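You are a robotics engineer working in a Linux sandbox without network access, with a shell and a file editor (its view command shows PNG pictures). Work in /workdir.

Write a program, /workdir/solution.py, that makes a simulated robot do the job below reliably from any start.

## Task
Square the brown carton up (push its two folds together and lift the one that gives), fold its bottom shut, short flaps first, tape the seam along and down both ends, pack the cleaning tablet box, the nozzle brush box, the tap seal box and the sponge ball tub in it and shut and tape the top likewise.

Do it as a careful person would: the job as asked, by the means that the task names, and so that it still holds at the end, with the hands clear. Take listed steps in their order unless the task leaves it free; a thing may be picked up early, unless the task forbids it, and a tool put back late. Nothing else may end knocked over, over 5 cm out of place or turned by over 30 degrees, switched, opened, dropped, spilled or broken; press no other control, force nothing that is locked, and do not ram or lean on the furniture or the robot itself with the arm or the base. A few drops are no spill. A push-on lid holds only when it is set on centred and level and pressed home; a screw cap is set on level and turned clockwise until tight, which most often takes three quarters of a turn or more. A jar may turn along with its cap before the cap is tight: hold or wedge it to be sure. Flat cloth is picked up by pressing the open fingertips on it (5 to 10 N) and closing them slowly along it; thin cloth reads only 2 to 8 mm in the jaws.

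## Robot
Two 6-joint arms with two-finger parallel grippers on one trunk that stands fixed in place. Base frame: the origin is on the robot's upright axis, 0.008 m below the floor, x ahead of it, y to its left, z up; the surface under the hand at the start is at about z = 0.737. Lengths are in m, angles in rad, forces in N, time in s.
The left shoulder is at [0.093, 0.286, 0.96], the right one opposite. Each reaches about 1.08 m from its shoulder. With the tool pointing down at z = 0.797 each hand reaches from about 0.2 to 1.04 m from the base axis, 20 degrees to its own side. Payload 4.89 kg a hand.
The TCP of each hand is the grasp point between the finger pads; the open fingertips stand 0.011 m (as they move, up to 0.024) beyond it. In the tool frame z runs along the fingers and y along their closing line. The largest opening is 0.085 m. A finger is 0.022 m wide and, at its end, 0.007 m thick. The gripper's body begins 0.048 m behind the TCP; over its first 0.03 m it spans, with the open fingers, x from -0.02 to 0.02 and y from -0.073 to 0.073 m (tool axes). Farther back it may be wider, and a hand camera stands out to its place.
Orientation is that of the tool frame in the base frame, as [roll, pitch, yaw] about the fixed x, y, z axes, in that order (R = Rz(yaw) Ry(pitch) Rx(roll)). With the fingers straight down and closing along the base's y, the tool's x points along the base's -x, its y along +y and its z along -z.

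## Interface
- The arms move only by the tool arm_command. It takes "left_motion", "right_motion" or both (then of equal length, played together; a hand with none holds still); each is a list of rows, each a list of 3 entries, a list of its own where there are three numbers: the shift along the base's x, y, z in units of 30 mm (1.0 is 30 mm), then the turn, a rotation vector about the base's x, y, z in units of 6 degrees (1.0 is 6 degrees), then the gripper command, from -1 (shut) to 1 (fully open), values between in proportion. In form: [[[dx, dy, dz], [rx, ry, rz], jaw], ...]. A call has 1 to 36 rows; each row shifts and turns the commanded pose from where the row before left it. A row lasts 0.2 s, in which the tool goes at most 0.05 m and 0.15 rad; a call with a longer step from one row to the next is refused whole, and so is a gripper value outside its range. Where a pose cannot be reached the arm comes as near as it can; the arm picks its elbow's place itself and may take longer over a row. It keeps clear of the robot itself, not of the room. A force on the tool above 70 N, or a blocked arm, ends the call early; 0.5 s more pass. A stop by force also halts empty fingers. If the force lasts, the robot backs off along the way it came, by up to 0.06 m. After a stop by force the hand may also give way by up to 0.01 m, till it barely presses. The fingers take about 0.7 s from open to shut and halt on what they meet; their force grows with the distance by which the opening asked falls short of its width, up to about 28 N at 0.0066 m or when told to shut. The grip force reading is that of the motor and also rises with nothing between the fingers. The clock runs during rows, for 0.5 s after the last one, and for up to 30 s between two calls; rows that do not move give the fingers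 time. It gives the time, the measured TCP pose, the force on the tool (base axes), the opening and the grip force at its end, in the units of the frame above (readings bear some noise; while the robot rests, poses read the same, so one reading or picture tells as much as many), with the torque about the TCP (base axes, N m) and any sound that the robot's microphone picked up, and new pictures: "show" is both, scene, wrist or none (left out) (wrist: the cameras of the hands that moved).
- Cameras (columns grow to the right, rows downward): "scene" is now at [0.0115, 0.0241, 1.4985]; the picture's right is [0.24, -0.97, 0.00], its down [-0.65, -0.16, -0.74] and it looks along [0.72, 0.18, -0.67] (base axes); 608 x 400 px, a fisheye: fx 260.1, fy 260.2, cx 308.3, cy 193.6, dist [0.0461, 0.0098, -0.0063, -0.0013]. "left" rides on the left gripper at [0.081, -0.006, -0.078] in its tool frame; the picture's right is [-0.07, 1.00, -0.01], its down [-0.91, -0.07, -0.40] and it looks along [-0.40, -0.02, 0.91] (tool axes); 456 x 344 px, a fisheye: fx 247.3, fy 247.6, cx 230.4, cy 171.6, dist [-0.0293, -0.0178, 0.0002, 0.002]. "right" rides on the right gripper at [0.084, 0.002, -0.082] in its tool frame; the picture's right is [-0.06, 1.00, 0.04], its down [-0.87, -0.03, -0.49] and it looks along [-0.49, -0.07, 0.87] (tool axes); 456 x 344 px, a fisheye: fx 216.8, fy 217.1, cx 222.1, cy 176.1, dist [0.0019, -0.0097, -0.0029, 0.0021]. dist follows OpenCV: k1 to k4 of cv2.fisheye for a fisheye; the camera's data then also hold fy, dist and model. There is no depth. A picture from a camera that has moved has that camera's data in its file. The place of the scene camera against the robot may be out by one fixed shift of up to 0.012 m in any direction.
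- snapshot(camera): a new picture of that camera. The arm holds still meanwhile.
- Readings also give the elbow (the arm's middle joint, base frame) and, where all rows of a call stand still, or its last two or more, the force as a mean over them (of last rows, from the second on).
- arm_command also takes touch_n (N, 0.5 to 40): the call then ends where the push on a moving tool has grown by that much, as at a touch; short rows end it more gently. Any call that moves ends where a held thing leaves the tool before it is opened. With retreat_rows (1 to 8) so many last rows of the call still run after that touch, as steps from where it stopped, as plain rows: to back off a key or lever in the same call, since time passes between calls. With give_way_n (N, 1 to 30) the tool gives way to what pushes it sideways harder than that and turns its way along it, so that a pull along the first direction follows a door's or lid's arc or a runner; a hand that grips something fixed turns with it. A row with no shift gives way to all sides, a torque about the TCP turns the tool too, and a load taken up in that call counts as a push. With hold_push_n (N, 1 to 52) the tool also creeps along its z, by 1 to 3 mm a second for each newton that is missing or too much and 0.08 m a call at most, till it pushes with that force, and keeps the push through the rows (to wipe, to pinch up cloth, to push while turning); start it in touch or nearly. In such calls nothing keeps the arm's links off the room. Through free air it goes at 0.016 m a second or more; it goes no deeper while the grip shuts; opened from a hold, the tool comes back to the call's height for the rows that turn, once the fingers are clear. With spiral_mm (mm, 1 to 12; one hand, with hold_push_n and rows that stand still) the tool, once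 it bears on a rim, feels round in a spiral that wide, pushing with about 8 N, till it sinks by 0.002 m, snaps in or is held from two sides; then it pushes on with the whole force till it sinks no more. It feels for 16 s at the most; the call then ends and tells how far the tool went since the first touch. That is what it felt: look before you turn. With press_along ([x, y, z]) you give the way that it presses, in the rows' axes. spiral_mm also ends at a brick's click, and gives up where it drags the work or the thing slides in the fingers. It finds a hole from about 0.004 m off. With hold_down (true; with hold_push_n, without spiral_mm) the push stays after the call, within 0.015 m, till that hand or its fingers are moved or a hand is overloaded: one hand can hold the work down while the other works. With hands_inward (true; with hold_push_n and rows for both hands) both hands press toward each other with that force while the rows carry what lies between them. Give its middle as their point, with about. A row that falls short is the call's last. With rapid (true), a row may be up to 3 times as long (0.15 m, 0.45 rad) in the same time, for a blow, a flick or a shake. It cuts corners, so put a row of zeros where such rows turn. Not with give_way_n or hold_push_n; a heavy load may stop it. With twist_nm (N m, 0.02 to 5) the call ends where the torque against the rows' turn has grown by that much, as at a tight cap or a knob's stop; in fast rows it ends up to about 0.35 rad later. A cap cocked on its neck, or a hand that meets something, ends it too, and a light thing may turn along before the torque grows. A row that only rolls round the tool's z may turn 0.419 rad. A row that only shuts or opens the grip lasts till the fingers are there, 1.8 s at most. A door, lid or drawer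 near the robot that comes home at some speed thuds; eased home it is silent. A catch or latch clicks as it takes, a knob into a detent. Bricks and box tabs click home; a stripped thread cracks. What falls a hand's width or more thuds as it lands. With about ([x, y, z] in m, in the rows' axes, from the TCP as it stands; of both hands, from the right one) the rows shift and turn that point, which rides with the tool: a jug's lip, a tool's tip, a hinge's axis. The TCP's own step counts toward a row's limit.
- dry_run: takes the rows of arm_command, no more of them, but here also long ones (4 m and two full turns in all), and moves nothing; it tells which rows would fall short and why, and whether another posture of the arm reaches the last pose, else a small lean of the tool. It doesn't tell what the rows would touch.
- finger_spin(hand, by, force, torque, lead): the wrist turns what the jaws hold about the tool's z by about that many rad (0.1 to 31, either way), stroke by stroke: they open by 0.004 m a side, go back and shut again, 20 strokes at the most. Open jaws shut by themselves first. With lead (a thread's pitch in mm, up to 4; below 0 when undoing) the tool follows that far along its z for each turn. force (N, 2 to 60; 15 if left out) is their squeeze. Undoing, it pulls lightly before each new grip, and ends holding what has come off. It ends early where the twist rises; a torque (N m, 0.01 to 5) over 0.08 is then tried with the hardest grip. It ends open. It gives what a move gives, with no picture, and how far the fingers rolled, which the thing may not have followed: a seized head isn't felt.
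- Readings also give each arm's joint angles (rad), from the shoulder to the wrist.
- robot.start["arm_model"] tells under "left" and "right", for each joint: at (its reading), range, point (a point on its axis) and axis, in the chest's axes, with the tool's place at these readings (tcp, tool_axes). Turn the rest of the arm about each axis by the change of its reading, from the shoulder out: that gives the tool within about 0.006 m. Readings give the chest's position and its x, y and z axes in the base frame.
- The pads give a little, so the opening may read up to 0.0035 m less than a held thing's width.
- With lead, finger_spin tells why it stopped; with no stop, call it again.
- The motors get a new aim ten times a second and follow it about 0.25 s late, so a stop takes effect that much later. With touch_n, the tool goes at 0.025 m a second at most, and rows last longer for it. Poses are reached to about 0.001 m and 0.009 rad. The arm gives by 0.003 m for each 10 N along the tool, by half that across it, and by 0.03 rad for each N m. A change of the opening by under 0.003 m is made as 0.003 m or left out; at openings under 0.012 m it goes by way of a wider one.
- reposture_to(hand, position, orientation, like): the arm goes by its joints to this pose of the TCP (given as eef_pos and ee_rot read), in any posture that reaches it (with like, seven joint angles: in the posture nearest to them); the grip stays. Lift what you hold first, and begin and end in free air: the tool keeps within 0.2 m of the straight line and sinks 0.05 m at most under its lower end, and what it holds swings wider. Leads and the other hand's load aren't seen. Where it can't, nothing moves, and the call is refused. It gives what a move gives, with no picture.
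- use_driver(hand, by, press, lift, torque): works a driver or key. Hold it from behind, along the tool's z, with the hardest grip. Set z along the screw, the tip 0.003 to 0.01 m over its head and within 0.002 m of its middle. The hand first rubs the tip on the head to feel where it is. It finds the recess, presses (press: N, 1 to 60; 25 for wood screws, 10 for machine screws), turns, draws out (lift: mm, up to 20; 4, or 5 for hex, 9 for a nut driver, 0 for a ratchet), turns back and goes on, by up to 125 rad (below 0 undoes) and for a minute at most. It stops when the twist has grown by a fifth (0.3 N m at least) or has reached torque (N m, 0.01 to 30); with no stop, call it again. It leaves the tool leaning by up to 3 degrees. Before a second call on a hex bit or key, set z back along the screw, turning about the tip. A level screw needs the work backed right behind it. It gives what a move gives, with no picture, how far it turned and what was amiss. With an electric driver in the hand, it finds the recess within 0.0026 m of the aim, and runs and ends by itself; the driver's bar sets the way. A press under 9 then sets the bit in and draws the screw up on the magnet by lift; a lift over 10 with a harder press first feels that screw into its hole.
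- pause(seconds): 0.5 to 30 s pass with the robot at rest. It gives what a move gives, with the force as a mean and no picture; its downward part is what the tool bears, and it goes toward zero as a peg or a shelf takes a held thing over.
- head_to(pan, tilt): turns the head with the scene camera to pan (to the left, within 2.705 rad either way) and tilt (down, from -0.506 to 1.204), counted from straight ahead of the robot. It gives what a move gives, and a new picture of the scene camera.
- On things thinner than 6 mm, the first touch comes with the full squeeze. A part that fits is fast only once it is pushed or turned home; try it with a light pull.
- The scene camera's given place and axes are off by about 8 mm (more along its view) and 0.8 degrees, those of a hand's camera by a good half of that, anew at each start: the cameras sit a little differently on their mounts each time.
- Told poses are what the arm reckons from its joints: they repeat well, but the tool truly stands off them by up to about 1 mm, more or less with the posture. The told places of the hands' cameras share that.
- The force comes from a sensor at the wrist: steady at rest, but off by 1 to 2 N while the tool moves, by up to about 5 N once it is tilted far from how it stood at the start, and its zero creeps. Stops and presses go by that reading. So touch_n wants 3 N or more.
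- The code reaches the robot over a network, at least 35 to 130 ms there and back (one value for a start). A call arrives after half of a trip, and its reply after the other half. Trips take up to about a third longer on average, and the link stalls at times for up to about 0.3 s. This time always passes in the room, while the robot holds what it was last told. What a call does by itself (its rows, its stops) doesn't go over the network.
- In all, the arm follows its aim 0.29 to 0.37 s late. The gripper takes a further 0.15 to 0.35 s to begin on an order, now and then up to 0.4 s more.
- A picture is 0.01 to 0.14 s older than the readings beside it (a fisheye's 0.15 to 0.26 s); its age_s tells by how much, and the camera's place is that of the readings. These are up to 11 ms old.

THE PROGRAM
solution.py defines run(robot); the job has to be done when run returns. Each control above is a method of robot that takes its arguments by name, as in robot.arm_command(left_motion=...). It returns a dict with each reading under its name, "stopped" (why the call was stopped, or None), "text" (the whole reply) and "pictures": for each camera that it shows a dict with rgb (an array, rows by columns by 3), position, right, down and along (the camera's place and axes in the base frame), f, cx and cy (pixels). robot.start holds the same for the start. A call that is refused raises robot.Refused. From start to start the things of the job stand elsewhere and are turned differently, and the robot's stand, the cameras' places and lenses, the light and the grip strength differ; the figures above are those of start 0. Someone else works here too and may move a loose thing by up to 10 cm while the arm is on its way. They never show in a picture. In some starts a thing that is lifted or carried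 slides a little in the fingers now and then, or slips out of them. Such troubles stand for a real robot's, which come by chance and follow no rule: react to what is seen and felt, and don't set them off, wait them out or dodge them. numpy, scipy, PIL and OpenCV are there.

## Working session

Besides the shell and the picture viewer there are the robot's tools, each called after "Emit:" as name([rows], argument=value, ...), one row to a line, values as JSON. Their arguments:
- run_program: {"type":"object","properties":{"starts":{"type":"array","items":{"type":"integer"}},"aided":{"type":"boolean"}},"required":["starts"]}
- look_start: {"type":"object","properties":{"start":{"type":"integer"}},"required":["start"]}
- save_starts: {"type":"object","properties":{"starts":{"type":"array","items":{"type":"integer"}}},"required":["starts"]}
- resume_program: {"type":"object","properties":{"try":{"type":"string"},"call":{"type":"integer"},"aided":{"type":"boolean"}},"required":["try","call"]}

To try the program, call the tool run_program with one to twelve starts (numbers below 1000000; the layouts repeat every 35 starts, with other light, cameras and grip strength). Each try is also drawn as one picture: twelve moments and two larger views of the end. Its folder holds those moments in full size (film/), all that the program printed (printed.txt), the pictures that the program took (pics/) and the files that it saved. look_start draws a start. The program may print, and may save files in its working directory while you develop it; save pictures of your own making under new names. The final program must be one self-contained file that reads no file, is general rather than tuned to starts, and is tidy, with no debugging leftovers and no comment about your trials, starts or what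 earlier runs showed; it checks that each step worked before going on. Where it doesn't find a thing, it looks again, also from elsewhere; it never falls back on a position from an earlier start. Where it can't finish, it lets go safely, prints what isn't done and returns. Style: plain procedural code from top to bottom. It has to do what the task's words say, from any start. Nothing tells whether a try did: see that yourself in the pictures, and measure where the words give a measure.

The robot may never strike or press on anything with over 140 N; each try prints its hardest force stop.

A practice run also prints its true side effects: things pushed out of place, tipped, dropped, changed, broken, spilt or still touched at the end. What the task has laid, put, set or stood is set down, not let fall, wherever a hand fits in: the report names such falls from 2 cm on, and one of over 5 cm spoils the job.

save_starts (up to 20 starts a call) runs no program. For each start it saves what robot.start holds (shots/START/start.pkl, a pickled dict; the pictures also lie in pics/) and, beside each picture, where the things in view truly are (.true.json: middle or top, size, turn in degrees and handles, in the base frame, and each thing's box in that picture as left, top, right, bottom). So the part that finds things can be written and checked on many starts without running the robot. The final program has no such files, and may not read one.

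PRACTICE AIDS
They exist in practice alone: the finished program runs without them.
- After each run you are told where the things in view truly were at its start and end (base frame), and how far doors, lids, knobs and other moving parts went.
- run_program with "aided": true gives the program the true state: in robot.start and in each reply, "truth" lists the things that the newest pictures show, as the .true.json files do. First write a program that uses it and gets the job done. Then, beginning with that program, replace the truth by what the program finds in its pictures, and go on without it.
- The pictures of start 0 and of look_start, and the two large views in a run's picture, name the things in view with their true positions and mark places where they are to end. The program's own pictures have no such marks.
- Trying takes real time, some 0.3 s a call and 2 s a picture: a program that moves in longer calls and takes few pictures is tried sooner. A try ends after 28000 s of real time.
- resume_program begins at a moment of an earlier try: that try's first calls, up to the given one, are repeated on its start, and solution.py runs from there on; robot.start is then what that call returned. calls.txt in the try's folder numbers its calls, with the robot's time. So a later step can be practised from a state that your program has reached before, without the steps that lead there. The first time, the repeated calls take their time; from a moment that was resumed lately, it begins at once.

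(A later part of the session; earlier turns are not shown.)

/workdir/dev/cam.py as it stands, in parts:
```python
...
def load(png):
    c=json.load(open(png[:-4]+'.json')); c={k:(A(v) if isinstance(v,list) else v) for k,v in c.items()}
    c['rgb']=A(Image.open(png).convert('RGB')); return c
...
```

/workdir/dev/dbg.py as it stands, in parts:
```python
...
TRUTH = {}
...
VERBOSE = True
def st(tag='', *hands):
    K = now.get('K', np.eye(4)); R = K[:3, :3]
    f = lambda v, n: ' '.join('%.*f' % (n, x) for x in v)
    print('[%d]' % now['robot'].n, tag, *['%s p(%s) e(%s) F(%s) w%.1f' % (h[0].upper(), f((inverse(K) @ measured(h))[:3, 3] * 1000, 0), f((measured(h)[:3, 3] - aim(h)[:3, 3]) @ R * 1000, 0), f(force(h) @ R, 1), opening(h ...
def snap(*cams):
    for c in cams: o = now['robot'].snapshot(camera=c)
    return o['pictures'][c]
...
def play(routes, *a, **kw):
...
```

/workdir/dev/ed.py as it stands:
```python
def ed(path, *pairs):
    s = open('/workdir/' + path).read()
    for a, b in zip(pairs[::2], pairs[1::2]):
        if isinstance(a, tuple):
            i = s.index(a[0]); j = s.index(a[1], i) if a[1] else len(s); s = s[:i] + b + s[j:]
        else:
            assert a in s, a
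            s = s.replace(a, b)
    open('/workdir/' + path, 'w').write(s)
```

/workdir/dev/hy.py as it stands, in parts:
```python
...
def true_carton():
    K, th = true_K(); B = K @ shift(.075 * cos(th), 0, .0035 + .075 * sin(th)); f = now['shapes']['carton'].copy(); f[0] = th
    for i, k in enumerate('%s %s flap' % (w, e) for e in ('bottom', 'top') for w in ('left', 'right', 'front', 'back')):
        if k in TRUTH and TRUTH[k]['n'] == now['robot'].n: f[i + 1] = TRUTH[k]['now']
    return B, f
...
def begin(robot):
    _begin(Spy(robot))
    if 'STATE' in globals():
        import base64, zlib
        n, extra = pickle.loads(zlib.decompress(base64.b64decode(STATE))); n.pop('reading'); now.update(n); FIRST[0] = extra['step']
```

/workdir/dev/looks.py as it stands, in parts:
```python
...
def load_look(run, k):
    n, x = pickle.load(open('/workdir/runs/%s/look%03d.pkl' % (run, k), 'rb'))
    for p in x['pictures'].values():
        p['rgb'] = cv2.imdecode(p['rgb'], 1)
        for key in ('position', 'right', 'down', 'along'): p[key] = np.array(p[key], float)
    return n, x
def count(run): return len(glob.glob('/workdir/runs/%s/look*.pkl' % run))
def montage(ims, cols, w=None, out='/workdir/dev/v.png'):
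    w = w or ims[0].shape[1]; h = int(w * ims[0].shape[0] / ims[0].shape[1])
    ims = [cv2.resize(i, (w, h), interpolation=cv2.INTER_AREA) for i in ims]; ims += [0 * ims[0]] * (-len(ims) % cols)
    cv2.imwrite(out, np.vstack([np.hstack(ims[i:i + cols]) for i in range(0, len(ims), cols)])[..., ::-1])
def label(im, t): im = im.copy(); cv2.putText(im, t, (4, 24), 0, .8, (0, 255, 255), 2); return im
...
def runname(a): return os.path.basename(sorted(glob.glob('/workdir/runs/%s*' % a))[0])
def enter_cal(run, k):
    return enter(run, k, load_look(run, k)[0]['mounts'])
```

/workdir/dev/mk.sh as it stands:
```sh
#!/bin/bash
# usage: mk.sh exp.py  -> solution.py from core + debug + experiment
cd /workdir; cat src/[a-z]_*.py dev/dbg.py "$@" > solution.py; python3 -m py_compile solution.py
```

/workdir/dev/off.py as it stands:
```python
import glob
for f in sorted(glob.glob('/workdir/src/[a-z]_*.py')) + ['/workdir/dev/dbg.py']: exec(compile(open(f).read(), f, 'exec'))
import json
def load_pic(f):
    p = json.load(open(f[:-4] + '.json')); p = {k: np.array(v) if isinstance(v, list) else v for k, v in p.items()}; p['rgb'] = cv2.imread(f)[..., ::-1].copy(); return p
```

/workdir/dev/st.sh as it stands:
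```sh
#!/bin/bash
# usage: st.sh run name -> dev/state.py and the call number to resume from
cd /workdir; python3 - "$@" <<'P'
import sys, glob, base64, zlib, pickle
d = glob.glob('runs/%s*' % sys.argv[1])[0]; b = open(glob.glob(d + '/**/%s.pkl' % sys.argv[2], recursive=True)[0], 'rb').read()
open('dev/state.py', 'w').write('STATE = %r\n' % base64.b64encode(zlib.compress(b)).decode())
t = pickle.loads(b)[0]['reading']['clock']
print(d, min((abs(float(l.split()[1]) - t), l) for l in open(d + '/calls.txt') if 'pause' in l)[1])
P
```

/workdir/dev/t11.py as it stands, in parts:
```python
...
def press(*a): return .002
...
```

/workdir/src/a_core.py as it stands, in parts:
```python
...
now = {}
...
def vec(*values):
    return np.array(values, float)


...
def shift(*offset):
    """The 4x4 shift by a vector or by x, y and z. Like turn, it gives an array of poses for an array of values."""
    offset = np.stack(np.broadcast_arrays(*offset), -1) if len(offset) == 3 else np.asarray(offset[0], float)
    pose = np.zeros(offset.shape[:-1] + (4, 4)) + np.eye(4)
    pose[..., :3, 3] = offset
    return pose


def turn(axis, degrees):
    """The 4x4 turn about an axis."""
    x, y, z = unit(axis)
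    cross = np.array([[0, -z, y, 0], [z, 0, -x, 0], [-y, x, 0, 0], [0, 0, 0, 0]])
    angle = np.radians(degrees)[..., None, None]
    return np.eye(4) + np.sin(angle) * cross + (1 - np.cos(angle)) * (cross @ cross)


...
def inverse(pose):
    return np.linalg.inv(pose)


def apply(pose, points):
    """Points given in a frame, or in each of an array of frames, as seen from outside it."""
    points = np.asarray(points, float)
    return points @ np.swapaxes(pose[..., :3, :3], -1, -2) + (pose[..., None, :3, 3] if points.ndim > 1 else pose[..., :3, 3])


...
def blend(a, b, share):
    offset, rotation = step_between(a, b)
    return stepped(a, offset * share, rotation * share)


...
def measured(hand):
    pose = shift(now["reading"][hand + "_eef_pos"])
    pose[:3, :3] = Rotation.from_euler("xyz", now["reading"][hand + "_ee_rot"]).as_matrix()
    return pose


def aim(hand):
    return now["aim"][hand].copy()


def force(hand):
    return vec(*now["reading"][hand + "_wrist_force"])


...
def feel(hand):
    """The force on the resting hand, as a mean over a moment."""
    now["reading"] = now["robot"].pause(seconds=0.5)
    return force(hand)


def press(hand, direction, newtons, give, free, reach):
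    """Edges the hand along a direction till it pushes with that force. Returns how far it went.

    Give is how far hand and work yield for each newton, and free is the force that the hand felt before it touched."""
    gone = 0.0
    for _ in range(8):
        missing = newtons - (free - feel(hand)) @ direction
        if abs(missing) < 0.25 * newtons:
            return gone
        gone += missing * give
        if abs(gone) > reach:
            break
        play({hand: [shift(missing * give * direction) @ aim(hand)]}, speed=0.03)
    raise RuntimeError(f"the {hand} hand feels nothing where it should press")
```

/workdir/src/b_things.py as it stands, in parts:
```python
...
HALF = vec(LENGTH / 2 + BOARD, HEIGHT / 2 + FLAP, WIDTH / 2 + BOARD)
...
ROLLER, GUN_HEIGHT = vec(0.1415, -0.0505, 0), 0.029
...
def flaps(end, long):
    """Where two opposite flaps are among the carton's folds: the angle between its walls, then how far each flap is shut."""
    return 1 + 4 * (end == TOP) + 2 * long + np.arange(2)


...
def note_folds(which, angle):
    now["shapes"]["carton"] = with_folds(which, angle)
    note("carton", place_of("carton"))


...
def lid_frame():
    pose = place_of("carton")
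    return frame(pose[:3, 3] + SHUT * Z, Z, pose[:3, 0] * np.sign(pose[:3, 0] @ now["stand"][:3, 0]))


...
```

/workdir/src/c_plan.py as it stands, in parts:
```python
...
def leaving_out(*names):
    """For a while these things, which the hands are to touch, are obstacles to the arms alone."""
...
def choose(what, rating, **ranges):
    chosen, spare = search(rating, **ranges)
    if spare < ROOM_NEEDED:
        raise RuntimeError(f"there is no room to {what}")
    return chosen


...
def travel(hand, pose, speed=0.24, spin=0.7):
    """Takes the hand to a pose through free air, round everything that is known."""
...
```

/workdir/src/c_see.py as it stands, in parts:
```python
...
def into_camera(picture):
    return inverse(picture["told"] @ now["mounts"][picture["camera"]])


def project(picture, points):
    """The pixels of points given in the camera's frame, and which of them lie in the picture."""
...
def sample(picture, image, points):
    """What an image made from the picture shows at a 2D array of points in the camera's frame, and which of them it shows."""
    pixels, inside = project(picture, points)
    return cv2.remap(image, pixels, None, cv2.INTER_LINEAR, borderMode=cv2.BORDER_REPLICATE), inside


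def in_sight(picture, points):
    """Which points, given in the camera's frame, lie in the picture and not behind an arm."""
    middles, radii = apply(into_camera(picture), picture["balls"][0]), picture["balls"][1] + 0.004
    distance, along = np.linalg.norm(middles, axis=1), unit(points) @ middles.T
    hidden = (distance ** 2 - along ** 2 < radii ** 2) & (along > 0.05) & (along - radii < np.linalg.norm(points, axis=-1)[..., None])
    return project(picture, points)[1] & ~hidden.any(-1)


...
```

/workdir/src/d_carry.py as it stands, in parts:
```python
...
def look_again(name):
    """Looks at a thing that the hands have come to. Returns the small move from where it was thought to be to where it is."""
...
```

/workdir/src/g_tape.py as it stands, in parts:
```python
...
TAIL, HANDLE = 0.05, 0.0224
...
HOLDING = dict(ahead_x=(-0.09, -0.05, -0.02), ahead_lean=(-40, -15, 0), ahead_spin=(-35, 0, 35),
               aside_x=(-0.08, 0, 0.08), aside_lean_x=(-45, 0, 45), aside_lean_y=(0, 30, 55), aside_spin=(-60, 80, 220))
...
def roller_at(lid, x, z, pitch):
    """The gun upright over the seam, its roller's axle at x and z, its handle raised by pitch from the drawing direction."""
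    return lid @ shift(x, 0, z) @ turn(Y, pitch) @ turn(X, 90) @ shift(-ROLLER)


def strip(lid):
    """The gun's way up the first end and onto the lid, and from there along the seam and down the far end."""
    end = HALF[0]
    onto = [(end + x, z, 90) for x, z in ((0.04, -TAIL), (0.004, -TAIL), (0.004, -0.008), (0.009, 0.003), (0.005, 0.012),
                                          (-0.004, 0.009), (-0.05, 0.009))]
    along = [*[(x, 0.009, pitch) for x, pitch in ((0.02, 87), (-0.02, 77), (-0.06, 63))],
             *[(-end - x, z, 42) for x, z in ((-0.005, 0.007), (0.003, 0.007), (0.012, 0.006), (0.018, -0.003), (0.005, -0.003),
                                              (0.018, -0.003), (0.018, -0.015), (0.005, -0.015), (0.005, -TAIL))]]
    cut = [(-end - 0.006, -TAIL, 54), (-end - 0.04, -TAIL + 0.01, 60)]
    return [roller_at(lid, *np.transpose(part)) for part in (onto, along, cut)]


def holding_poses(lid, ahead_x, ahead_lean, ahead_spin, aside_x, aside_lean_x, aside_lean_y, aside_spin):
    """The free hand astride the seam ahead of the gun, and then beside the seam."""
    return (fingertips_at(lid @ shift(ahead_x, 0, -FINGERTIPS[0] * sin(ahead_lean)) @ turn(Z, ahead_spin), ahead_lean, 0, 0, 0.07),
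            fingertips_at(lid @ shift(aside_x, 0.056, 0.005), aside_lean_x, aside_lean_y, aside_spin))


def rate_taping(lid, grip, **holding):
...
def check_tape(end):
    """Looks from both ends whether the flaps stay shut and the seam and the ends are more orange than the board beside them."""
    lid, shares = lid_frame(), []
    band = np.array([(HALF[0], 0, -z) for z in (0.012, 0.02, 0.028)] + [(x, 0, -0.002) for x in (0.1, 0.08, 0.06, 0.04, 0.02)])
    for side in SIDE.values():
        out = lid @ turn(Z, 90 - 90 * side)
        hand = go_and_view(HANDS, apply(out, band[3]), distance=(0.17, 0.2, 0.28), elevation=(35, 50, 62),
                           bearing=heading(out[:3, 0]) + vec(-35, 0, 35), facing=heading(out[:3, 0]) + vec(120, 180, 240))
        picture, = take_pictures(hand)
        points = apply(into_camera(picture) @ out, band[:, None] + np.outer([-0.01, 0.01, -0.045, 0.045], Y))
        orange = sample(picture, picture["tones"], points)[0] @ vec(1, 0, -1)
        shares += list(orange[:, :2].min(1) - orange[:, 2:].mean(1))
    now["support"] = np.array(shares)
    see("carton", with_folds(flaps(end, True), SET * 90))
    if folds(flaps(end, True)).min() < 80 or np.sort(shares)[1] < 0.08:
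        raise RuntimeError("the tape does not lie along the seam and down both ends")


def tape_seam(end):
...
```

View /workdir/dev/v.png

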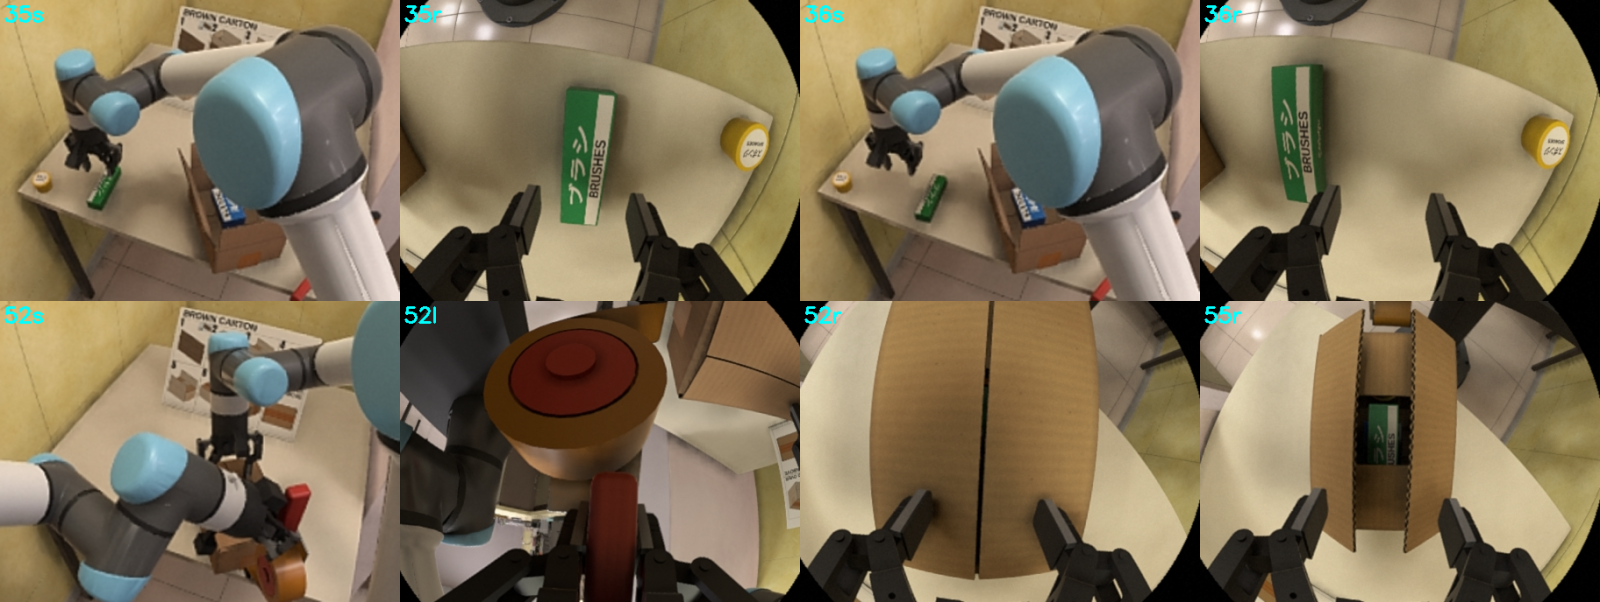

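```bash
cd /workdir && export OMP_NUM_THREADS=1 OPENBLAS_NUM_THREADS=1 && sed -n 15,24p runs/081*/printed.txt | cut -c1-200; cat > dev/v7.py <<'E'
# the pictures of check_tape with its sample points
exec(open('/workdir/dev/looks.py').read())
ims = []
for a in sys.argv[1:]:
  run = runname(a); side = -1
  for k in range(1, count(run) + 1):
    if 'check_tape' != load_look(run, k)[1]['what']: continue
    x, (p,), T = enter_cal(run, k); out = lid_frame() @ turn(Z, 90 - 90 * side); side = -side
    band = np.array([(HALF[0], 0, -z) for z in (0.012, 0.02, 0.028)] + [(x, 0, -0.002) for x in (0.1, 0.08, 0.06, 0.04, 0.02)])
    points = apply(into_camera(p) @ out, band[:, None] + np.outer([-0.01, 0.01, -0.045, 0.045], Y))
    orange = sample(p, p["tones"], points)[0] @ vec(1, 0, -1); print(a, k, (orange[:, :2].min(1) - orange[:, 2:].mean(1)).round(2), in_sight(p, points).all(1) * 1)
    im = p['rgb'].copy()
    for q in project(p, points)[0].reshape(-1, 2): cv2.circle(im, tuple(np.rint(q).astype(int)), 1, (0, 255, 255), -1)
    ims.append(label(im, str(k)))
montage(ims, min(4, len(ims)), 400)
E
python3 dev/v7.py 081
```

```text
  plan draw_tape  0.015@10/18 ahead=-0.05 ahead=-18 ahead=-3 aside=0.00 aside=-0.25 aside=31 aside=77 | 1l.reach=0.015@7
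  L18 car 0.52
  L19 car 0.55 ERR(4 0 0|0)
  [153] STOP stopped in row 4 (right hand): the held thing left the tool; the commanded pose is now the measured one
  [159] ['heard: snap']
  [166] model: ['left body 0.010'] put 1197
  [167] model: ['left body 0.010'] set_gaps 263
  tape 0.44 0.44 0.58 rip 10 snap 1
S7@182   plan clamp_and_move  0.015@10/12 lrock=-55 llean=22 lcame=1 rrock=-60 rlean=20 rcame=1 | 0r.joints=0.015@10
  L26 car 0.70 ERR(1 -1 7|0)
081 13 [0.44 0.43 0.45 0.58 0.62 0.67 0.65 0.68] [1 1 1 1 1 1 1 0]
081 14 [-0.02 -0.    0.01  0.56  0.59  0.64  0.64  0.62] [1 1 1 1 1 1 1 1]
081 20 [0.46 0.44 0.44 0.58 0.61 0.66 0.68 0.55] [1 1 1 1 1 1 1 0]
081 21 [0.49 0.51 0.48 0.58 0.59 0.63 0.62 0.62] [1 1 1 1 1 1 1 1]
```

View /workdir/dev/v.png

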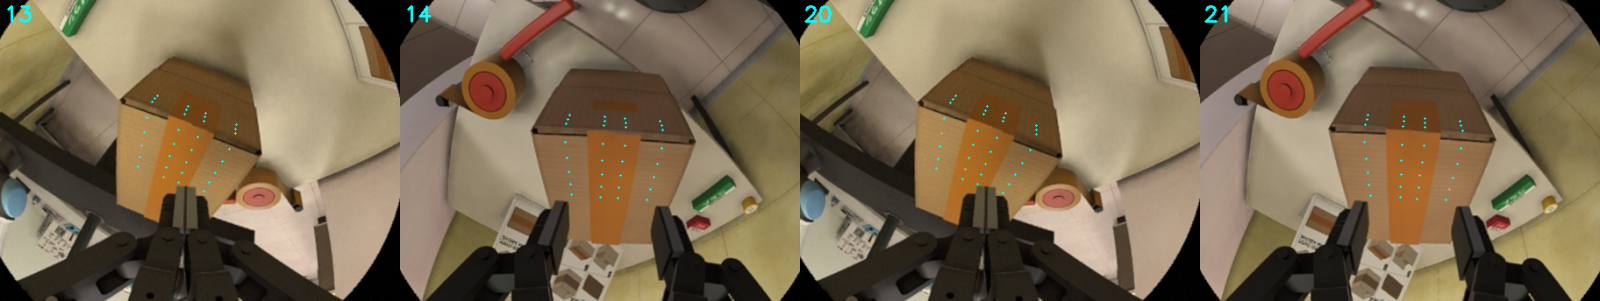

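```bash
cd /workdir && export OMP_NUM_THREADS=1 OPENBLAS_NUM_THREADS=1 && ls dev | tr '\n' ' '; grep -l "snap, rip" runs/*/printed.txt | tr '\n' ' '; cat > dev/x1.py <<'E'
LAST = 7; VERBOSE = False
def lg(tag):
    f = feel('left') - FREE[0]; snap('left'); L = lid_frame(); e = (measured('left')[:3, 3] - aim('left')[:3, 3]) @ L[:3, :3]
    g = apply(inverse(L), TRUTH['red tape gun']['centre']); h = apply(inverse(L) @ measured('left') @ now['load']['left'][0], [(0, 0, 0), ROLLER])
    print(tag, 'roller', (h[1] * 1000).round(0), 'F', (f @ L[:3, :3]).round(1), 'e', (e * 1000).round(0), 'gun', ((g - h[0]) * 1000).round(0), 'car', (apply(inverse(L), true_carton()[0][:3, 3]) * 1000).round(0), 'R', (force('right') @ L[:3, :3]).round(0), now['heard'][6:]); now['heard'] = ''
FREE = [0]
def draw_tape(end, grip):
    lid = lid_frame()
    with leaving_out("carton"):
        holding = choose("tape the seam", lambda **holding: rate_taping(lid, grip, **holding), **HOLDING)
    now["gap"]["right"] = 0.07
    travel("right", shift(0, 0, 0.075) @ holding_poses(lid, **holding)[0])
    look_again("carton")
    ahead, aside = holding_poses(lid_frame(), **holding)
    play({"right": shift(0, 0, vec(0.075, -0.009)) @ ahead}, speed=0.05)
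    note_folds(flaps(end, True), 90)
    look_again("carton")
    lid, free = lid_frame(), feel("left"); FREE[0] = free; lg('free')
    play({"left": strip(lid)[0][:2] @ grip}, speed=0.04); lg('at')
    d = press("left", -lid[:3, 0], 6, 0.0018, free, 0.02); lid = lid @ shift(-d, 0, 0); lg('pressed %.4f' % d)
    R = strip(lid)[0] @ grip
    for P in [blend(R[1], R[2], s) for s in (.25, .5, .75)] + list(R[2:6]):
        play({"left": [P]}, speed=0.04); lg('')
    raise SystemExit
E
dev/st.sh 081 s6 && dev/mk.sh dev/hy.py dev/x1.py dev/state.py
```

```text
aid.py bak cam.py dbg.py e1.py e10.py e2.py e3.py e4.py e5.py e6.py e7.py e8.py e9.py e_open.py e_square.py ed.py fake.py hy.py last.sh lay.py layouts.png lib0.py lk.py looks.py m0.png m1.png m2.png mk.sh mont.py off.py old_see.py old_turn.py old_upright.py pics.py room.py rw.py sh.py st.sh state.py sw.sh t1.py t10.py t11.py t12.py t2.py t3.py t4.py t5.py t6.py t7.py t8.py t9.py tables.json v.png v1.py v2.py v3.py v4.py v5.py v6.py v7.py x.py runs/061_start22/printed.txt runs/077_start4/printed.txt runs/081_start22/printed.txt runs/081_start22 177 425.6 s pause
```

Emit:
resume_program(try="081_start22", call=177, aided=true)

```text
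start 22: the program ran to its end; ended at 528 s after 66 calls; force stops 0; side effects: parcel back bottom is still touched; parcel front bottom is still touched; parcel gun is still touched; picture: runs/082_start22/film.png
truly, at the start (base frame, m): brown carton middle [0.558, -0.098, 0.73], turned -117.0 degrees; cleaning tablet box middle [0.842, 0.036, 0.745], turned 64.0 degrees; brown carton inside top [0.518, -0.078, 0.807], turned -117.0 degrees; nozzle brush box middle [0.618, 0.096, 0.742], turned 154.0 degrees; tap seal box middle [0.765, 0.122, 0.742], turned 70.0 degrees; sponge ball tub middle [0.654, 0.258, 0.745], turned -111.0 degrees; brown carton back top flap middle [0.569, -0.272, 0.739], turned to 0.0 degrees (shut 90.0, open 0.0); brown carton front top flap middle [0.637, -0.138, 0.73], turned to 0.0 degrees (shut 90.0, open 0.0); brown carton left top flap middle [0.65, -0.105, 0.737], turned to 0.0 degrees (shut 90.0, open 0.0); brown carton back wall middle [0.49, -0.232, 0.739], turned to 178.0 degrees (shut 90.0, open 0.0); brown carton left wall middle [0.574, -0.067, 0.737], turned to 2.0 degrees (shut 90.0, open 0.0); brown carton back bottom flap middle [0.411, -0.192, 0.739], turned to 0.0 degrees (shut 90.0, open 0.0); brown carton front bottom flap middle [0.479, -0.058, 0.73], turned to 0.0 degrees (shut 90.0, open 0.0); brown carton left bottom flap middle [0.498, -0.028, 0.737], turned to 0.0 degrees (shut 90.0, open 0.0); carton leaflet middle [0.908, -0.309, 0.861], turned -123.0 degrees; red tape gun middle [0.48, -0.425, 0.757], turned -30.0 degrees
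truly, at the end (base frame, m): brown carton middle [0.469, -0.271, 0.855], turned 4.0 degrees; brown carton inside top [0.463, -0.194, 0.899], turned 4.0 degrees; nozzle brush box middle [0.618, 0.096, 0.742], turned 154.0 degrees; tap seal box middle [0.765, 0.122, 0.742], turned 70.0 degrees; sponge ball tub middle [0.654, 0.258, 0.745], turned -111.0 degrees; brown carton right bottom flap middle [0.538, -0.188, 0.901], turned to 90.3 degrees (shut 90.0, open 0.0); brown carton back bottom flap middle [0.462, -0.156, 0.905], turned to 90.3 degrees (shut 90.0, open 0.0); brown carton front bottom flap middle [0.466, -0.233, 0.905], turned to 90.3 degrees (shut 90.0, open 0.0); red tape gun middle [0.303, -0.207, 1.06], turned -170.0 degrees; brown carton right wall middle [0.576, -0.185, 0.855], turned to 89.1 degrees (shut 90.0, open 0.0); brown carton back wall middle [0.459, -0.118, 0.855], turned to 90.9 degrees (shut 90.0, open 0.0); brown carton left bottom flap middle [0.391, -0.201, 0.901], turned to 90.1 degrees (shut 90.0, open 0.0); brown carton left wall middle [0.353, -0.203, 0.855], turned to 89.1 degrees (shut 90.0, open 0.0); brown carton back top flap middle [0.459, -0.118, 0.766], turned to 0.3 degrees (shut 90.0, open 0.0); brown carton left top flap middle [0.353, -0.203, 0.77], turned to -0.0 degrees (shut 90.0, open 0.0); carton leaflet middle [0.908, -0.309, 0.861], turned -123.0 degrees
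truly, parts that move: brown carton back top flap turns from 90 (shut) to 0 (open) degrees: 0 at the start, -0.2 to 0.4 on the way, 0.3 at the end; brown carton front top flap turns from 90 (shut) to 0 (open) degrees: 0 at the start, 0 to 1 on the way, 0.9 at the end; brown carton left top flap turns from 90 (shut) to 0 (open) degrees: 0 at the start, 0 to 0 on the way, -0 at the end; brown carton back wall turns from 90 (shut) to 0 (open) degrees: 178 at the start, 90.8 to 178 on the way, 90.9 at the end; brown carton left wall turns from 90 (shut) to 0 (open) degrees: 2 at the start, 2 to 89.2 on the way, 89.1 at the end; brown carton back bottom flap turns from 90 (shut) to 0 (open) degrees: 0 at the start, -0.2 to 90.3 on the way, 90.3 at the end; brown carton front bottom flap turns from 90 (shut) to 0 (open) degrees: 0 at the start, -0.5 to 90.3 on the way, 90.3 at the end; brown carton left bottom flap turns from 90 (shut) to 0 (open) degrees: 0 at the start, 0 to 148.1 on the way, 90.1 at the end
S6@1   [20] model: ['left body 0.011'] take 1164
  [21] model: ['left body 0.011'] set_gaps 263
  L4 off-table gun 0.79 ERR(1 -0 0|90)
free roller [153.  -1. -49.] F [-0.2  0.2  0.1] e [0. 0. 0.] gun [ 1. -0. -1.] car [  1.  -0. -54.] R [ 2.  1. 16.] 
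at roller [124.   0. -51.] F [ 5.1 -0.1 -0.2] e [ 2. -0. -0.] gun [ 2. -0. -1.] car [  1.   0. -54.] R [ 1.  1. 16.]  rip
pressed 0.0000 roller [124.   0. -51.] F [ 4.9  0.1 -0.4] e [ 2. -0. -0.] gun [ 2. -1. -1.] car [  1.   0. -54.] R [ 1.  1. 16.] 
 roller [124.   0. -41.] F [ 4.1  0.3 -1.8] e [ 2.  0. -1.] gun [ 2.  0. -0.] car [  1.   0. -54.] R [ 1.  1. 16.] 
 roller [124.  -0. -30.] F [ 3.2  0.3 -0.5] e [ 2. -0. -1.] gun [ 1. -0. -0.] car [  1.   0. -54.] R [ 1.  1. 16.]  rip
 roller [124.   0. -19.] F [ 4.1  0.2 -1.2] e [ 1. -0. -0.] gun [ 1. -0. -0.] car [  1.   0. -54.] R [ 0.  1. 16.]  rip
 roller [124.   0. -10.] F [ 3.9  1.  -0.8] e [ 1.  0. -1.] gun [ 1.  0. -1.] car [  1.   0. -54.] R [ 0.  1. 16.] 
 roller [122.   0.   3.] F [-0.3  0.  -0.8] e [ 0. -0. -0.] gun [ 2.  0. -0.] car [  1.   0. -54.] R [ 1.  1. 16.] 
 roller [119.   0.  12.] F [-0.3  0.1 -0.5] e [ 1. -0.  0.] gun [ 1. -0. -0.] car [  1.   0. -54.] R [ 1.  1. 16.] 
 roller [111.   1.  10.] F [1.4 0.1 2.7] e [1. 0. 1.] gun [ 1.  0. -1.] car [  1.   0. -54.] R [ 1.  1. 16.]
```

```bash
cd /workdir && grep -c snap runs/*/printed.txt | grep -v ':0' | tr '\n' ' '; echo; grep -B8 -A3 "snap, rip" runs/061_start22/printed.txt | cut -c1-220; sed -n 205,222p runs/081*/calls.txt | tr '\n' ';'
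```

```text
runs/012_start1/printed.txt:1 runs/013_start1/printed.txt:1 runs/019_start14/printed.txt:1 runs/022_start14/printed.txt:1 runs/023_start14/printed.txt:2 runs/031_start22/printed.txt:1 runs/032_start22/printed.txt:2 runs/036_start22/printed.txt:1 runs/037_start22/printed.txt:3 runs/038_start22/printed.txt:2 runs/040_start22/printed.txt:2 runs/044_start22/printed.txt:1 runs/045_start22/printed.txt:3 runs/046_start22/printed.txt:2 runs/047_start22/printed.txt:2 runs/050_start22/printed.txt:3 runs/053_start22/printed.txt:1 runs/056_start22/printed.txt:2 runs/057_start22/printed.txt:1 runs/058_start22/printed.txt:2 runs/059_start22/printed.txt:1 runs/060_start22/printed.txt:1 runs/061_start22/printed.txt:1 runs/064_start22/printed.txt:1 runs/065_start22/printed.txt:1 runs/066_start22/printed.txt:1 runs/068_start22/printed.txt:2 runs/076_start4/printed.txt:1 runs/077_start4/printed.txt:2 runs/081_start22/printed.txt:5 
[-0.108  0.008 65.   ] axle [-104.    1.   11.] F [3.9 0.2 3.2] w 0.0224 box [  0.   0. -53.]
MARK corner clock 310.6
[-0.1435  0.012  65.    ] axle [-142.    1.   13.] F [ 2.5  0.4 -5.5] w 0.0224 box [  0.   0. -53.]
[-0.1635  0.012  65.    ] axle [-161.    1.   13.] F [ 2.8  0.6 -4.9] w 0.0224 box [  0.   0. -53.]
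[-0.1628 -0.0146 62.    ] axle [-161.    0.  -13.] F [ 1.6  0.3 -5.1] w 0.0224 box [  0.   0. -53.]
[-0.1489 -0.0373 55.    ] axle [-148.    0.  -37.] F [ 2.7  1.1 -4.4] w 0.0224 box [  0.   0. -53.]
[-0.134  -0.0472 50.    ] axle [-133.    1.  -46.] F [ 2.3  0.2 -5. ] w 0.0224 box [  0.   0. -53.]
[-0.1255 -0.05   48.    ] axle [-128.    1.  -49.] F [-0.9  1.1 -3.8] w 0.0224 box [  0.   0. -53.]
  [53] ['heard: snap, rip, snap']
[-0.1202 -0.051  48.    ] axle [-127.    1.  -51.] F [-5.   3.  -2.5] w 0.0221 box [  0.   0. -53.]
MARK wall clock 329.5
205 500.7 s snapshot;206 500.8 s snapshot;207 500.8 s snapshot;208 504.1 s arm_command;209 505.2 s pause;210 505.3 s snapshot;211 505.4 s snapshot;212 505.5 s snapshot;213 507.0 s pause;214 508.9 s arm_command;215 510.0 s pause;216 513.1 s arm_command;217 514.2 s pause;218 515.1 s arm_command;219 516.2 s pause;220 517.9 s arm_command;221 519.7 s arm_command;222 520.8 s arm_command;
```

```bash
cd /workdir && for r in 037 045 050 068; do echo "== $r"; grep -B3 -A1 snap runs/$r*/printed.txt | cut -c1-150; done; grep -B1 -A1 snap runs/077*/printed.txt | cut -c1-150; n=$(grep "snap, rip" runs/077*/printed.txt | sed -E 's/.*\[([0-9]+)\] \[.*/\1/'); sed -n $((n-12)),$((n+2))p runs/077*/calls.txt | tr '\n' ';'
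```

```text
== 037
  File "solution.py", line 764, in run
    g((.135, -.045, 90)); g((.118, -.045, 90)); g((.118, -.01, 90)); g(*arc(.1115, [0, 30, 60, 90], (.009, .011), 90)); g((.07, .009, 90)); snap('righ
                                                                                                                        ~^^^^^^^^^^^^^^^^^
  File "solution.py", line 761, in g
    play(dict(left=[gun_at(F, *p) @ grip for p in P]), speed=speed, **k); snap('scene'); st(np.array(P[-1]), 'left'); t = TRUTH['red tape gun']
    ~~~~^^^^^^^^^^^^^^^^^^^^^^^^^^^^^^^^^^^^^^^^^^^^^^^^^^^^^^^^^^^^^^^^
  File "solution.py", line 631, in play
    if (why and 'touch_n' not in kw and 'held thing' not in why or 'leant' in now['reading']['text']) and STRICT: snap('scene'); raise RuntimeError('s
                                                                                                                                 ^^^^^^^^^^^^^^^^^^^^^
== 045
  File "solution.py", line 882, in run
    g((0, .008, 80)); snap('right'); g((-.105, .008, 48)); snap('right'); g(*arc(-.1115, [90, 120, 150, 180], (.011, .010), 48)); g((-.1215, -.05, 48)
                                     ~^^^^^^^^^^^^^^^^^^^
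  File "solution.py", line 876, in g
    play(dict(right=[roller_at(F, *p) @ grip for p in P]), speed=speed, **k); snap('scene'); st(np.array(P[-1]))
    ~~~~^^^^^^^^^^^^^^^^^^^^^^^^^^^^^^^^^^^^^^^^^^^^^^^^^^^^^^^^^^^^^^^^^^^^
  File "solution.py", line 755, in play
    if (why and 'touch_n' not in kw and 'held thing' not in why or 'leant' in now['reading']['text']) and STRICT: snap('scene'); raise RuntimeError('s
                                                                                                                                 ^^^^^^^^^^^^^^^^^^^^^
== 050
  File "solution.py", line 1015, in run
    g(*along[:4]); g(*along[4:7]); g(along[7]); snap('left')
                   ~^^^^^^^^^^^^^
  File "solution.py", line 1008, in g
    play(dict(left=[p @ grip for p in P]), speed=speed, **k); snap('scene'); st()
    ~~~~^^^^^^^^^^^^^^^^^^^^^^^^^^^^^^^^^^^^^^^^^^^^^^^^^^^^
  File "solution.py", line 891, in play
    if (why and 'touch_n' not in kw and 'held thing' not in why or 'leant' in now['reading']['text']) and STRICT: snap('scene'); raise RuntimeError('s
                                                                                                                                 ^^^^^^^^^^^^^^^^^^^^^
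== 068
  File "solution.py", line 1180, in run
    stand_upright(F, S); snap('scene'); angles(); print(inverse(S) @ like_S(S)); mark('up', S=S)
    ~~~~~~~~~~~~~^^^^^^
--
    why = play({hand: poses}, speed, spin) if abs(part[0, 4]) >= 0.2 else go_by_joints(hand, poses[-1], part[-1])
          ~~~~^^^^^^^^^^^^^^^^^^^^^^^^^^^^
  File "solution.py", line 1042, in play
    if (why and 'touch_n' not in kw and 'held thing' not in why or 'leant' in now['reading']['text']) and STRICT: snap('scene'); raise RuntimeError('s
                                                                                                                                 ^^^^^^^^^^^^^^^^^^^^^
runs/077_start4/printed.txt-  [179] STOP stopped in row 4 (right hand): the held thing left the tool; the commanded pose is now the measured one
runs/077_start4/printed.txt:  [185] ['heard: snap']
runs/077_start4/printed.txt-   heard 10 1
--
runs/077_start4/printed.txt-  [430] STOP stopped in row 3 (right hand): the held thing left the tool; the commanded pose is now the measured one
runs/077_start4/printed.txt:  [436] ['heard: snap, rip, snap']
runs/077_start4/printed.txt-   heard 11 2
228 525.4 s pause;229 533.3 s arm_command;230 541.2 s arm_command;231 543.4 s arm_command;232 543.4 s snapshot;233 543.5 s snapshot;234 543.5 s snapshot;235 547.6 s arm_command;236 548.8 s arm_command;237 553.4 s pause;238 555.2 s arm_command;239 555.3 s snapshot;240 555.3 s snapshot;241 555.3 s snapshot;242 563.6 s arm_command;
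```

```bash
cd /workdir && export OMP_NUM_THREADS=1 OPENBLAS_NUM_THREADS=1 && cat > dev/st.sh <<'E'
#!/bin/bash
# usage: st.sh run name -> dev/state.py and the call number to resume from
cd /workdir; python3 - "$@" <<'P'
import sys, glob, base64, zlib, pickle
d = glob.glob('runs/%s*' % sys.argv[1])[0]; n, x = pickle.load(open(glob.glob(d + '/**/%s.pkl' % sys.argv[2], recursive=True)[0], 'rb'))
x.pop('pictures', 0); x.setdefault('step', int(sys.argv[3]) if len(sys.argv) > 3 else 0)
open('dev/state.py', 'w').write('STATE = %r\n' % base64.b64encode(zlib.compress(pickle.dumps((n, x)))).decode())
t = n['reading']['clock']
print(d, min((abs(float(l.split()[1]) - t), l) for l in open(d + '/calls.txt') if 'pause' in l)[1])
P
E
sed -n '1,6p' dev/x1.py > dev/x2.py; cat >> dev/x2.py <<'E'
def run(robot):
    begin(robot); grip = inverse(now['load']['left'][0])
    look_again("carton")
    lid, free = lid_frame(), feel("left"); FREE[0] = free
    play({"left": strip(lid)[0][:2] @ grip}, speed=0.04); lg('at')
    R = strip(lid @ shift(0.0015, 0, 0))[0] @ grip
    for P in [blend(R[1], R[2], s) for s in (.12, .25, .37, .5, .75)] + list(R[2:6]):
        play({"left": [P]}, speed=0.04); lg('')
E
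dev/st.sh 081 look012 && dev/mk.sh dev/hy.py dev/x2.py dev/state.py
```

```text
runs/081_start22 209 505.2 s pause
```

Emit:
resume_program(try="081_start22", call=208, aided=true)

```text
start 22: the program ran to its end; ended at 530 s after 35 calls; force stops 0; side effects: parcel back bottom is still touched; parcel front bottom is still touched; parcel gun is still touched; picture: runs/083_start22/film.png
truly, at the start (base frame, m): brown carton middle [0.558, -0.098, 0.73], turned -117.0 degrees; cleaning tablet box middle [0.842, 0.036, 0.745], turned 64.0 degrees; brown carton inside top [0.518, -0.078, 0.807], turned -117.0 degrees; nozzle brush box middle [0.618, 0.096, 0.742], turned 154.0 degrees; tap seal box middle [0.765, 0.122, 0.742], turned 70.0 degrees; sponge ball tub middle [0.654, 0.258, 0.745], turned -111.0 degrees; brown carton back top flap middle [0.569, -0.272, 0.739], turned to 0.0 degrees (shut 90.0, open 0.0); brown carton front top flap middle [0.637, -0.138, 0.73], turned to 0.0 degrees (shut 90.0, open 0.0); brown carton left top flap middle [0.65, -0.105, 0.737], turned to 0.0 degrees (shut 90.0, open 0.0); brown carton back wall middle [0.49, -0.232, 0.739], turned to 178.0 degrees (shut 90.0, open 0.0); brown carton left wall middle [0.574, -0.067, 0.737], turned to 2.0 degrees (shut 90.0, open 0.0); brown carton back bottom flap middle [0.411, -0.192, 0.739], turned to 0.0 degrees (shut 90.0, open 0.0); brown carton front bottom flap middle [0.479, -0.058, 0.73], turned to 0.0 degrees (shut 90.0, open 0.0); brown carton left bottom flap middle [0.498, -0.028, 0.737], turned to 0.0 degrees (shut 90.0, open 0.0); carton leaflet middle [0.908, -0.309, 0.861], turned -123.0 degrees; red tape gun middle [0.48, -0.425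, 0.757], turned -30.0 degrees
truly, at the end (base frame, m): brown carton middle [0.469, -0.271, 0.855], turned 4.0 degrees; brown carton inside top [0.464, -0.195, 0.899], turned 4.0 degrees; nozzle brush box middle [0.618, 0.096, 0.742], turned 154.0 degrees; tap seal box middle [0.765, 0.122, 0.742], turned 70.0 degrees; sponge ball tub middle [0.654, 0.258, 0.745], turned -111.0 degrees; brown carton right bottom flap middle [0.538, -0.189, 0.901], turned to 90.3 degrees (shut 90.0, open 0.0); brown carton back bottom flap middle [0.463, -0.156, 0.905], turned to 90.3 degrees (shut 90.0, open 0.0); brown carton front bottom flap middle [0.467, -0.233, 0.905], turned to 90.3 degrees (shut 90.0, open 0.0); red tape gun middle [0.303, -0.207, 1.059], turned 167.0 degrees; brown carton right wall middle [0.576, -0.186, 0.855], turned to 89.2 degrees (shut 90.0, open 0.0); brown carton back wall middle [0.46, -0.118, 0.855], turned to 90.8 degrees (shut 90.0, open 0.0); brown carton left bottom flap middle [0.391, -0.2, 0.901], turned to 90.1 degrees (shut 90.0, open 0.0); brown carton left wall middle [0.353, -0.203, 0.855], turned to 89.2 degrees (shut 90.0, open 0.0); brown carton back top flap middle [0.46, -0.118, 0.766], turned to 0.2 degrees (shut 90.0, open 0.0); brown carton left top flap middle [0.353, -0.203, 0.77], turned to -0.0 degrees (shut 90.0, open 0.0); carton leaflet middle [0.908, -0.309, 0.861], turned -123.0 degrees
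truly, parts that move: brown carton back top flap turns from 90 (shut) to 0 (open) degrees: 0 at the start, -0.1 to 0.2 on the way, 0.2 at the end; brown carton front top flap turns from 90 (shut) to 0 (open) degrees: 0 at the start, 0 to 0.9 on the way, 0.8 at the end; brown carton left top flap turns from 90 (shut) to 0 (open) degrees: 0 at the start, 0 to 0 on the way, -0 at the end; brown carton back wall turns from 90 (shut) to 0 (open) degrees: 178 at the start, 90.8 to 178 on the way, 90.8 at the end; brown carton left wall turns from 90 (shut) to 0 (open) degrees: 2 at the start, 2 to 89.2 on the way, 89.2 at the end; brown carton back bottom flap turns from 90 (shut) to 0 (open) degrees: 0 at the start, 0 to 90.3 on the way, 90.3 at the end; brown carton front bottom flap turns from 90 (shut) to 0 (open) degrees: 0 at the start, 0 to 90.3 on the way, 90.3 at the end; brown carton left bottom flap turns from 90 (shut) to 0 (open) degrees: 0 at the start, 0 to 90.1 on the way, 90.1 at the end
at roller [124.   0. -51.] F [4.2 0.3 0.3] e [ 2.  1. -0.] gun [ 1. -0. -1.] car [  1.  -0. -54.] R [ 2. -0. 15.]  rip
 roller [124.   0. -46.] F [1.9 0.8 0. ] e [ 2.  1. -0.] gun [ 1.  0. -0.] car [  1.  -0. -54.] R [ 2.  0. 15.] 
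 roller [124.   1. -40.] F [ 2.7  0.1 -0.6] e [ 2.  1. -0.] gun [1. 0. 0.] car [  1.  -0. -54.] R [ 2. -0. 15.] 
 roller [124.   0. -36.] F [ 2.1  0.3 -0.4] e [ 2.  0. -1.] gun [ 1. -0. -0.] car [  1.  -0. -54.] R [ 2.  0. 15.] 
 roller [124.   1. -31.] F [ 3.3  0.1 -0.5] e [ 2.  1. -1.] gun [ 1.  0. -0.] car [  1.  -0. -54.] R [ 2.  0. 15.] 
 roller [123.   0. -20.] F [ 2.5  0.5 -0.8] e [ 1.  1. -1.] gun [ 1. -0. -0.] car [  1.  -0. -54.] R [ 2.  0. 15.] 
 roller [124.   0.  -9.] F [ 2.4 -0.5 -0.5] e [ 2.  1. -1.] gun [ 1. -1.  0.] car [  1.  -0. -54.] R [ 2. -0. 15.] 
 roller [125.   0.   3.] F [-0.8  0.3 -0.3] e [2. 1. 0.] gun [ 1.  0. -0.] car [  1.   0. -54.] R [ 3.  0. 15.] 
 roller [121.   0.  12.] F [-0.1  0.6 -0.2] e [ 2.  1. -0.] gun [1. 0. 0.] car [  1.   0. -54.] R [ 3. -0. 15.] 
 roller [112.   1.   9.] F [ 1.  -0.1  1.8] e [1. 1. 0.] gun [ 0. -0. -1.] car [  1.   0. -54.] R [ 4. -0. 15.]
```

```bash
cd /workdir && export OMP_NUM_THREADS=1 OPENBLAS_NUM_THREADS=1 && python3 - <<'E'
exec(open('/workdir/dev/looks.py').read())
ims=[]
for r in ('082','083'):
    F=sorted(glob.glob('runs/%s*/pics/*left.png'%r)); ims+=[cv2.imread(f)[:172,228:,::-1].copy() for f in F[-4:]]
montage(ims,4,400)
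E
```

```text
(no output)
```

View /workdir/dev/v.png

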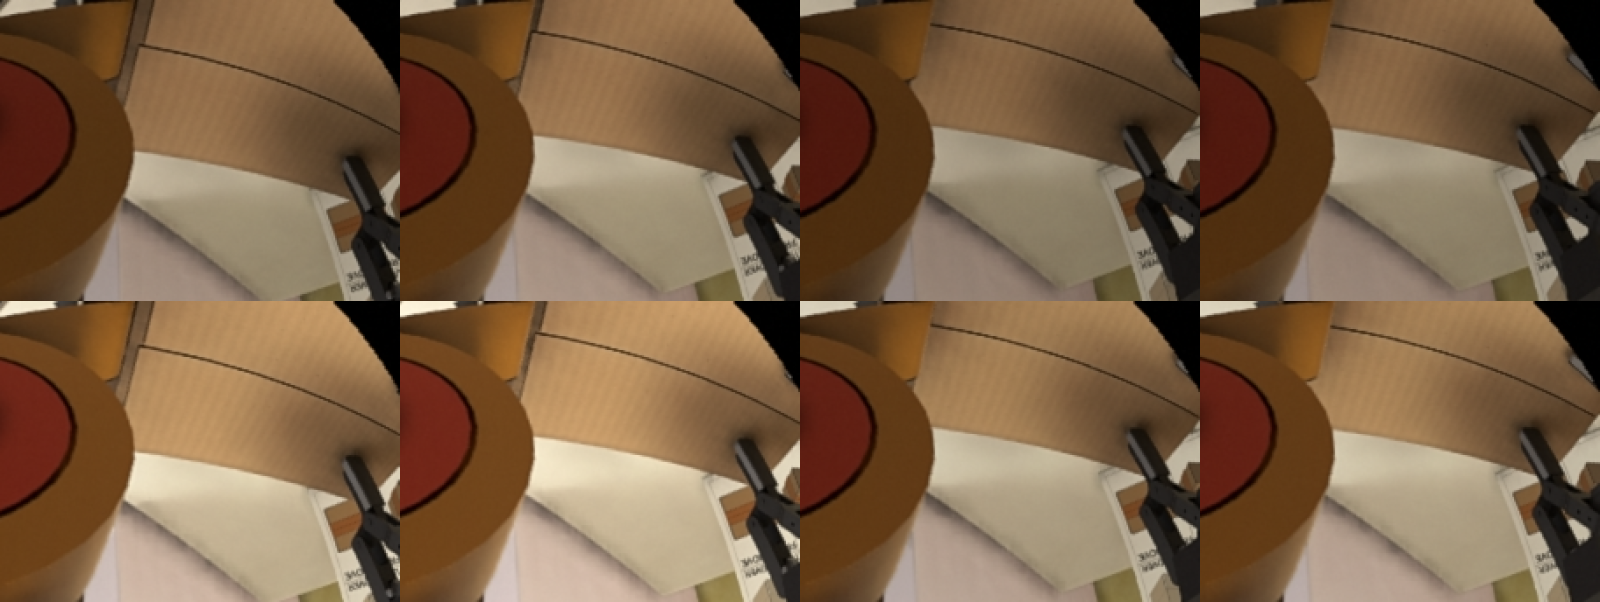

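```bash
cd /workdir && export OMP_NUM_THREADS=1 OPENBLAS_NUM_THREADS=1 && python3 - <<'E'
import sys; sys.path.insert(0,'dev')
from ed import ed
ed('src/a_core.py','        if abs(missing) < 0.25 * newtons:','        if -0.3 * newtons < missing < 0.15 * newtons:')
ed('src/g_tape.py','(0.004, -TAIL), (0.004, -0.008)','(0, -TAIL), (0, -0.008)','-lid[:3, 0], 6, 0.0018','-lid[:3, 0], 8, 0.0016',
'np.sort(shares)[1] < 0.08:','np.sort(shares)[1] < 0.15:',
'''        raise RuntimeError("the tape does not lie along the seam and down both ends")
''','''        raise RuntimeError("the tape does not lie along the seam and down both ends")
    note_folds(np.r_[flaps(end, False), flaps(end, True)], 90)
''')
E
sed -n '1,6p' dev/x1.py | sed "s/'e', (e \* 1000).round(0), //" > dev/x2.py; cat >> dev/x2.py <<'E'
def run(robot):
    begin(robot); grip = inverse(now['load']['left'][0]); lid = lid_frame()
    with leaving_out("carton"):
        holding = choose("tape the seam", lambda **holding: rate_taping(lid, grip, **holding), **HOLDING)
    ahead, aside = holding_poses(lid_frame(), **holding)
    look_again("carton")
    lid, free = lid_frame(), feel("left"); FREE[0] = free
    def slow(R, **k):
        for P in R: play({"left": [P]}, **k); lg('')
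    play({"left": strip(lid)[0][:2] @ grip}, speed=0.04)
    d = press("left", -lid[:3, 0], 8, 0.0016, free, 0.02); lid = lid @ shift(-d, 0, 0); lg('%.4f' % d)
    R = strip(lid)[0] @ grip; slow([blend(R[1], R[2], .5), R[2]], speed=.04)
    play({"left": R[3:6]}, speed=0.04)
    d = press("left", -Z, 6, 0.0005, free, 0.012); grip = shift(d, 0, 0) @ grip; lg('%.4f' % d)
    onto, along, cut = strip(lid)
    slow(onto[6:] @ grip, speed=0.05)
    play({"right": [shift(0, 0, 0.03) @ ahead]}, speed=0.05)
    now["gap"]["right"] = 0
    travel("right", shift(0, 0, 0.03) @ aside)
    play({"right": [shift(0, 0, -0.008) @ aside]}, speed=0.05)
    slow(along @ grip, speed=0.05)
    slow(cut @ grip, speed=0.05, spin=0.25)
    slow([roller_at(lid, -.16, -.04, 42) @ grip], speed=.05)
E
dev/mk.sh dev/hy.py dev/x2.py dev/state.py
```

```text
(no output)
```

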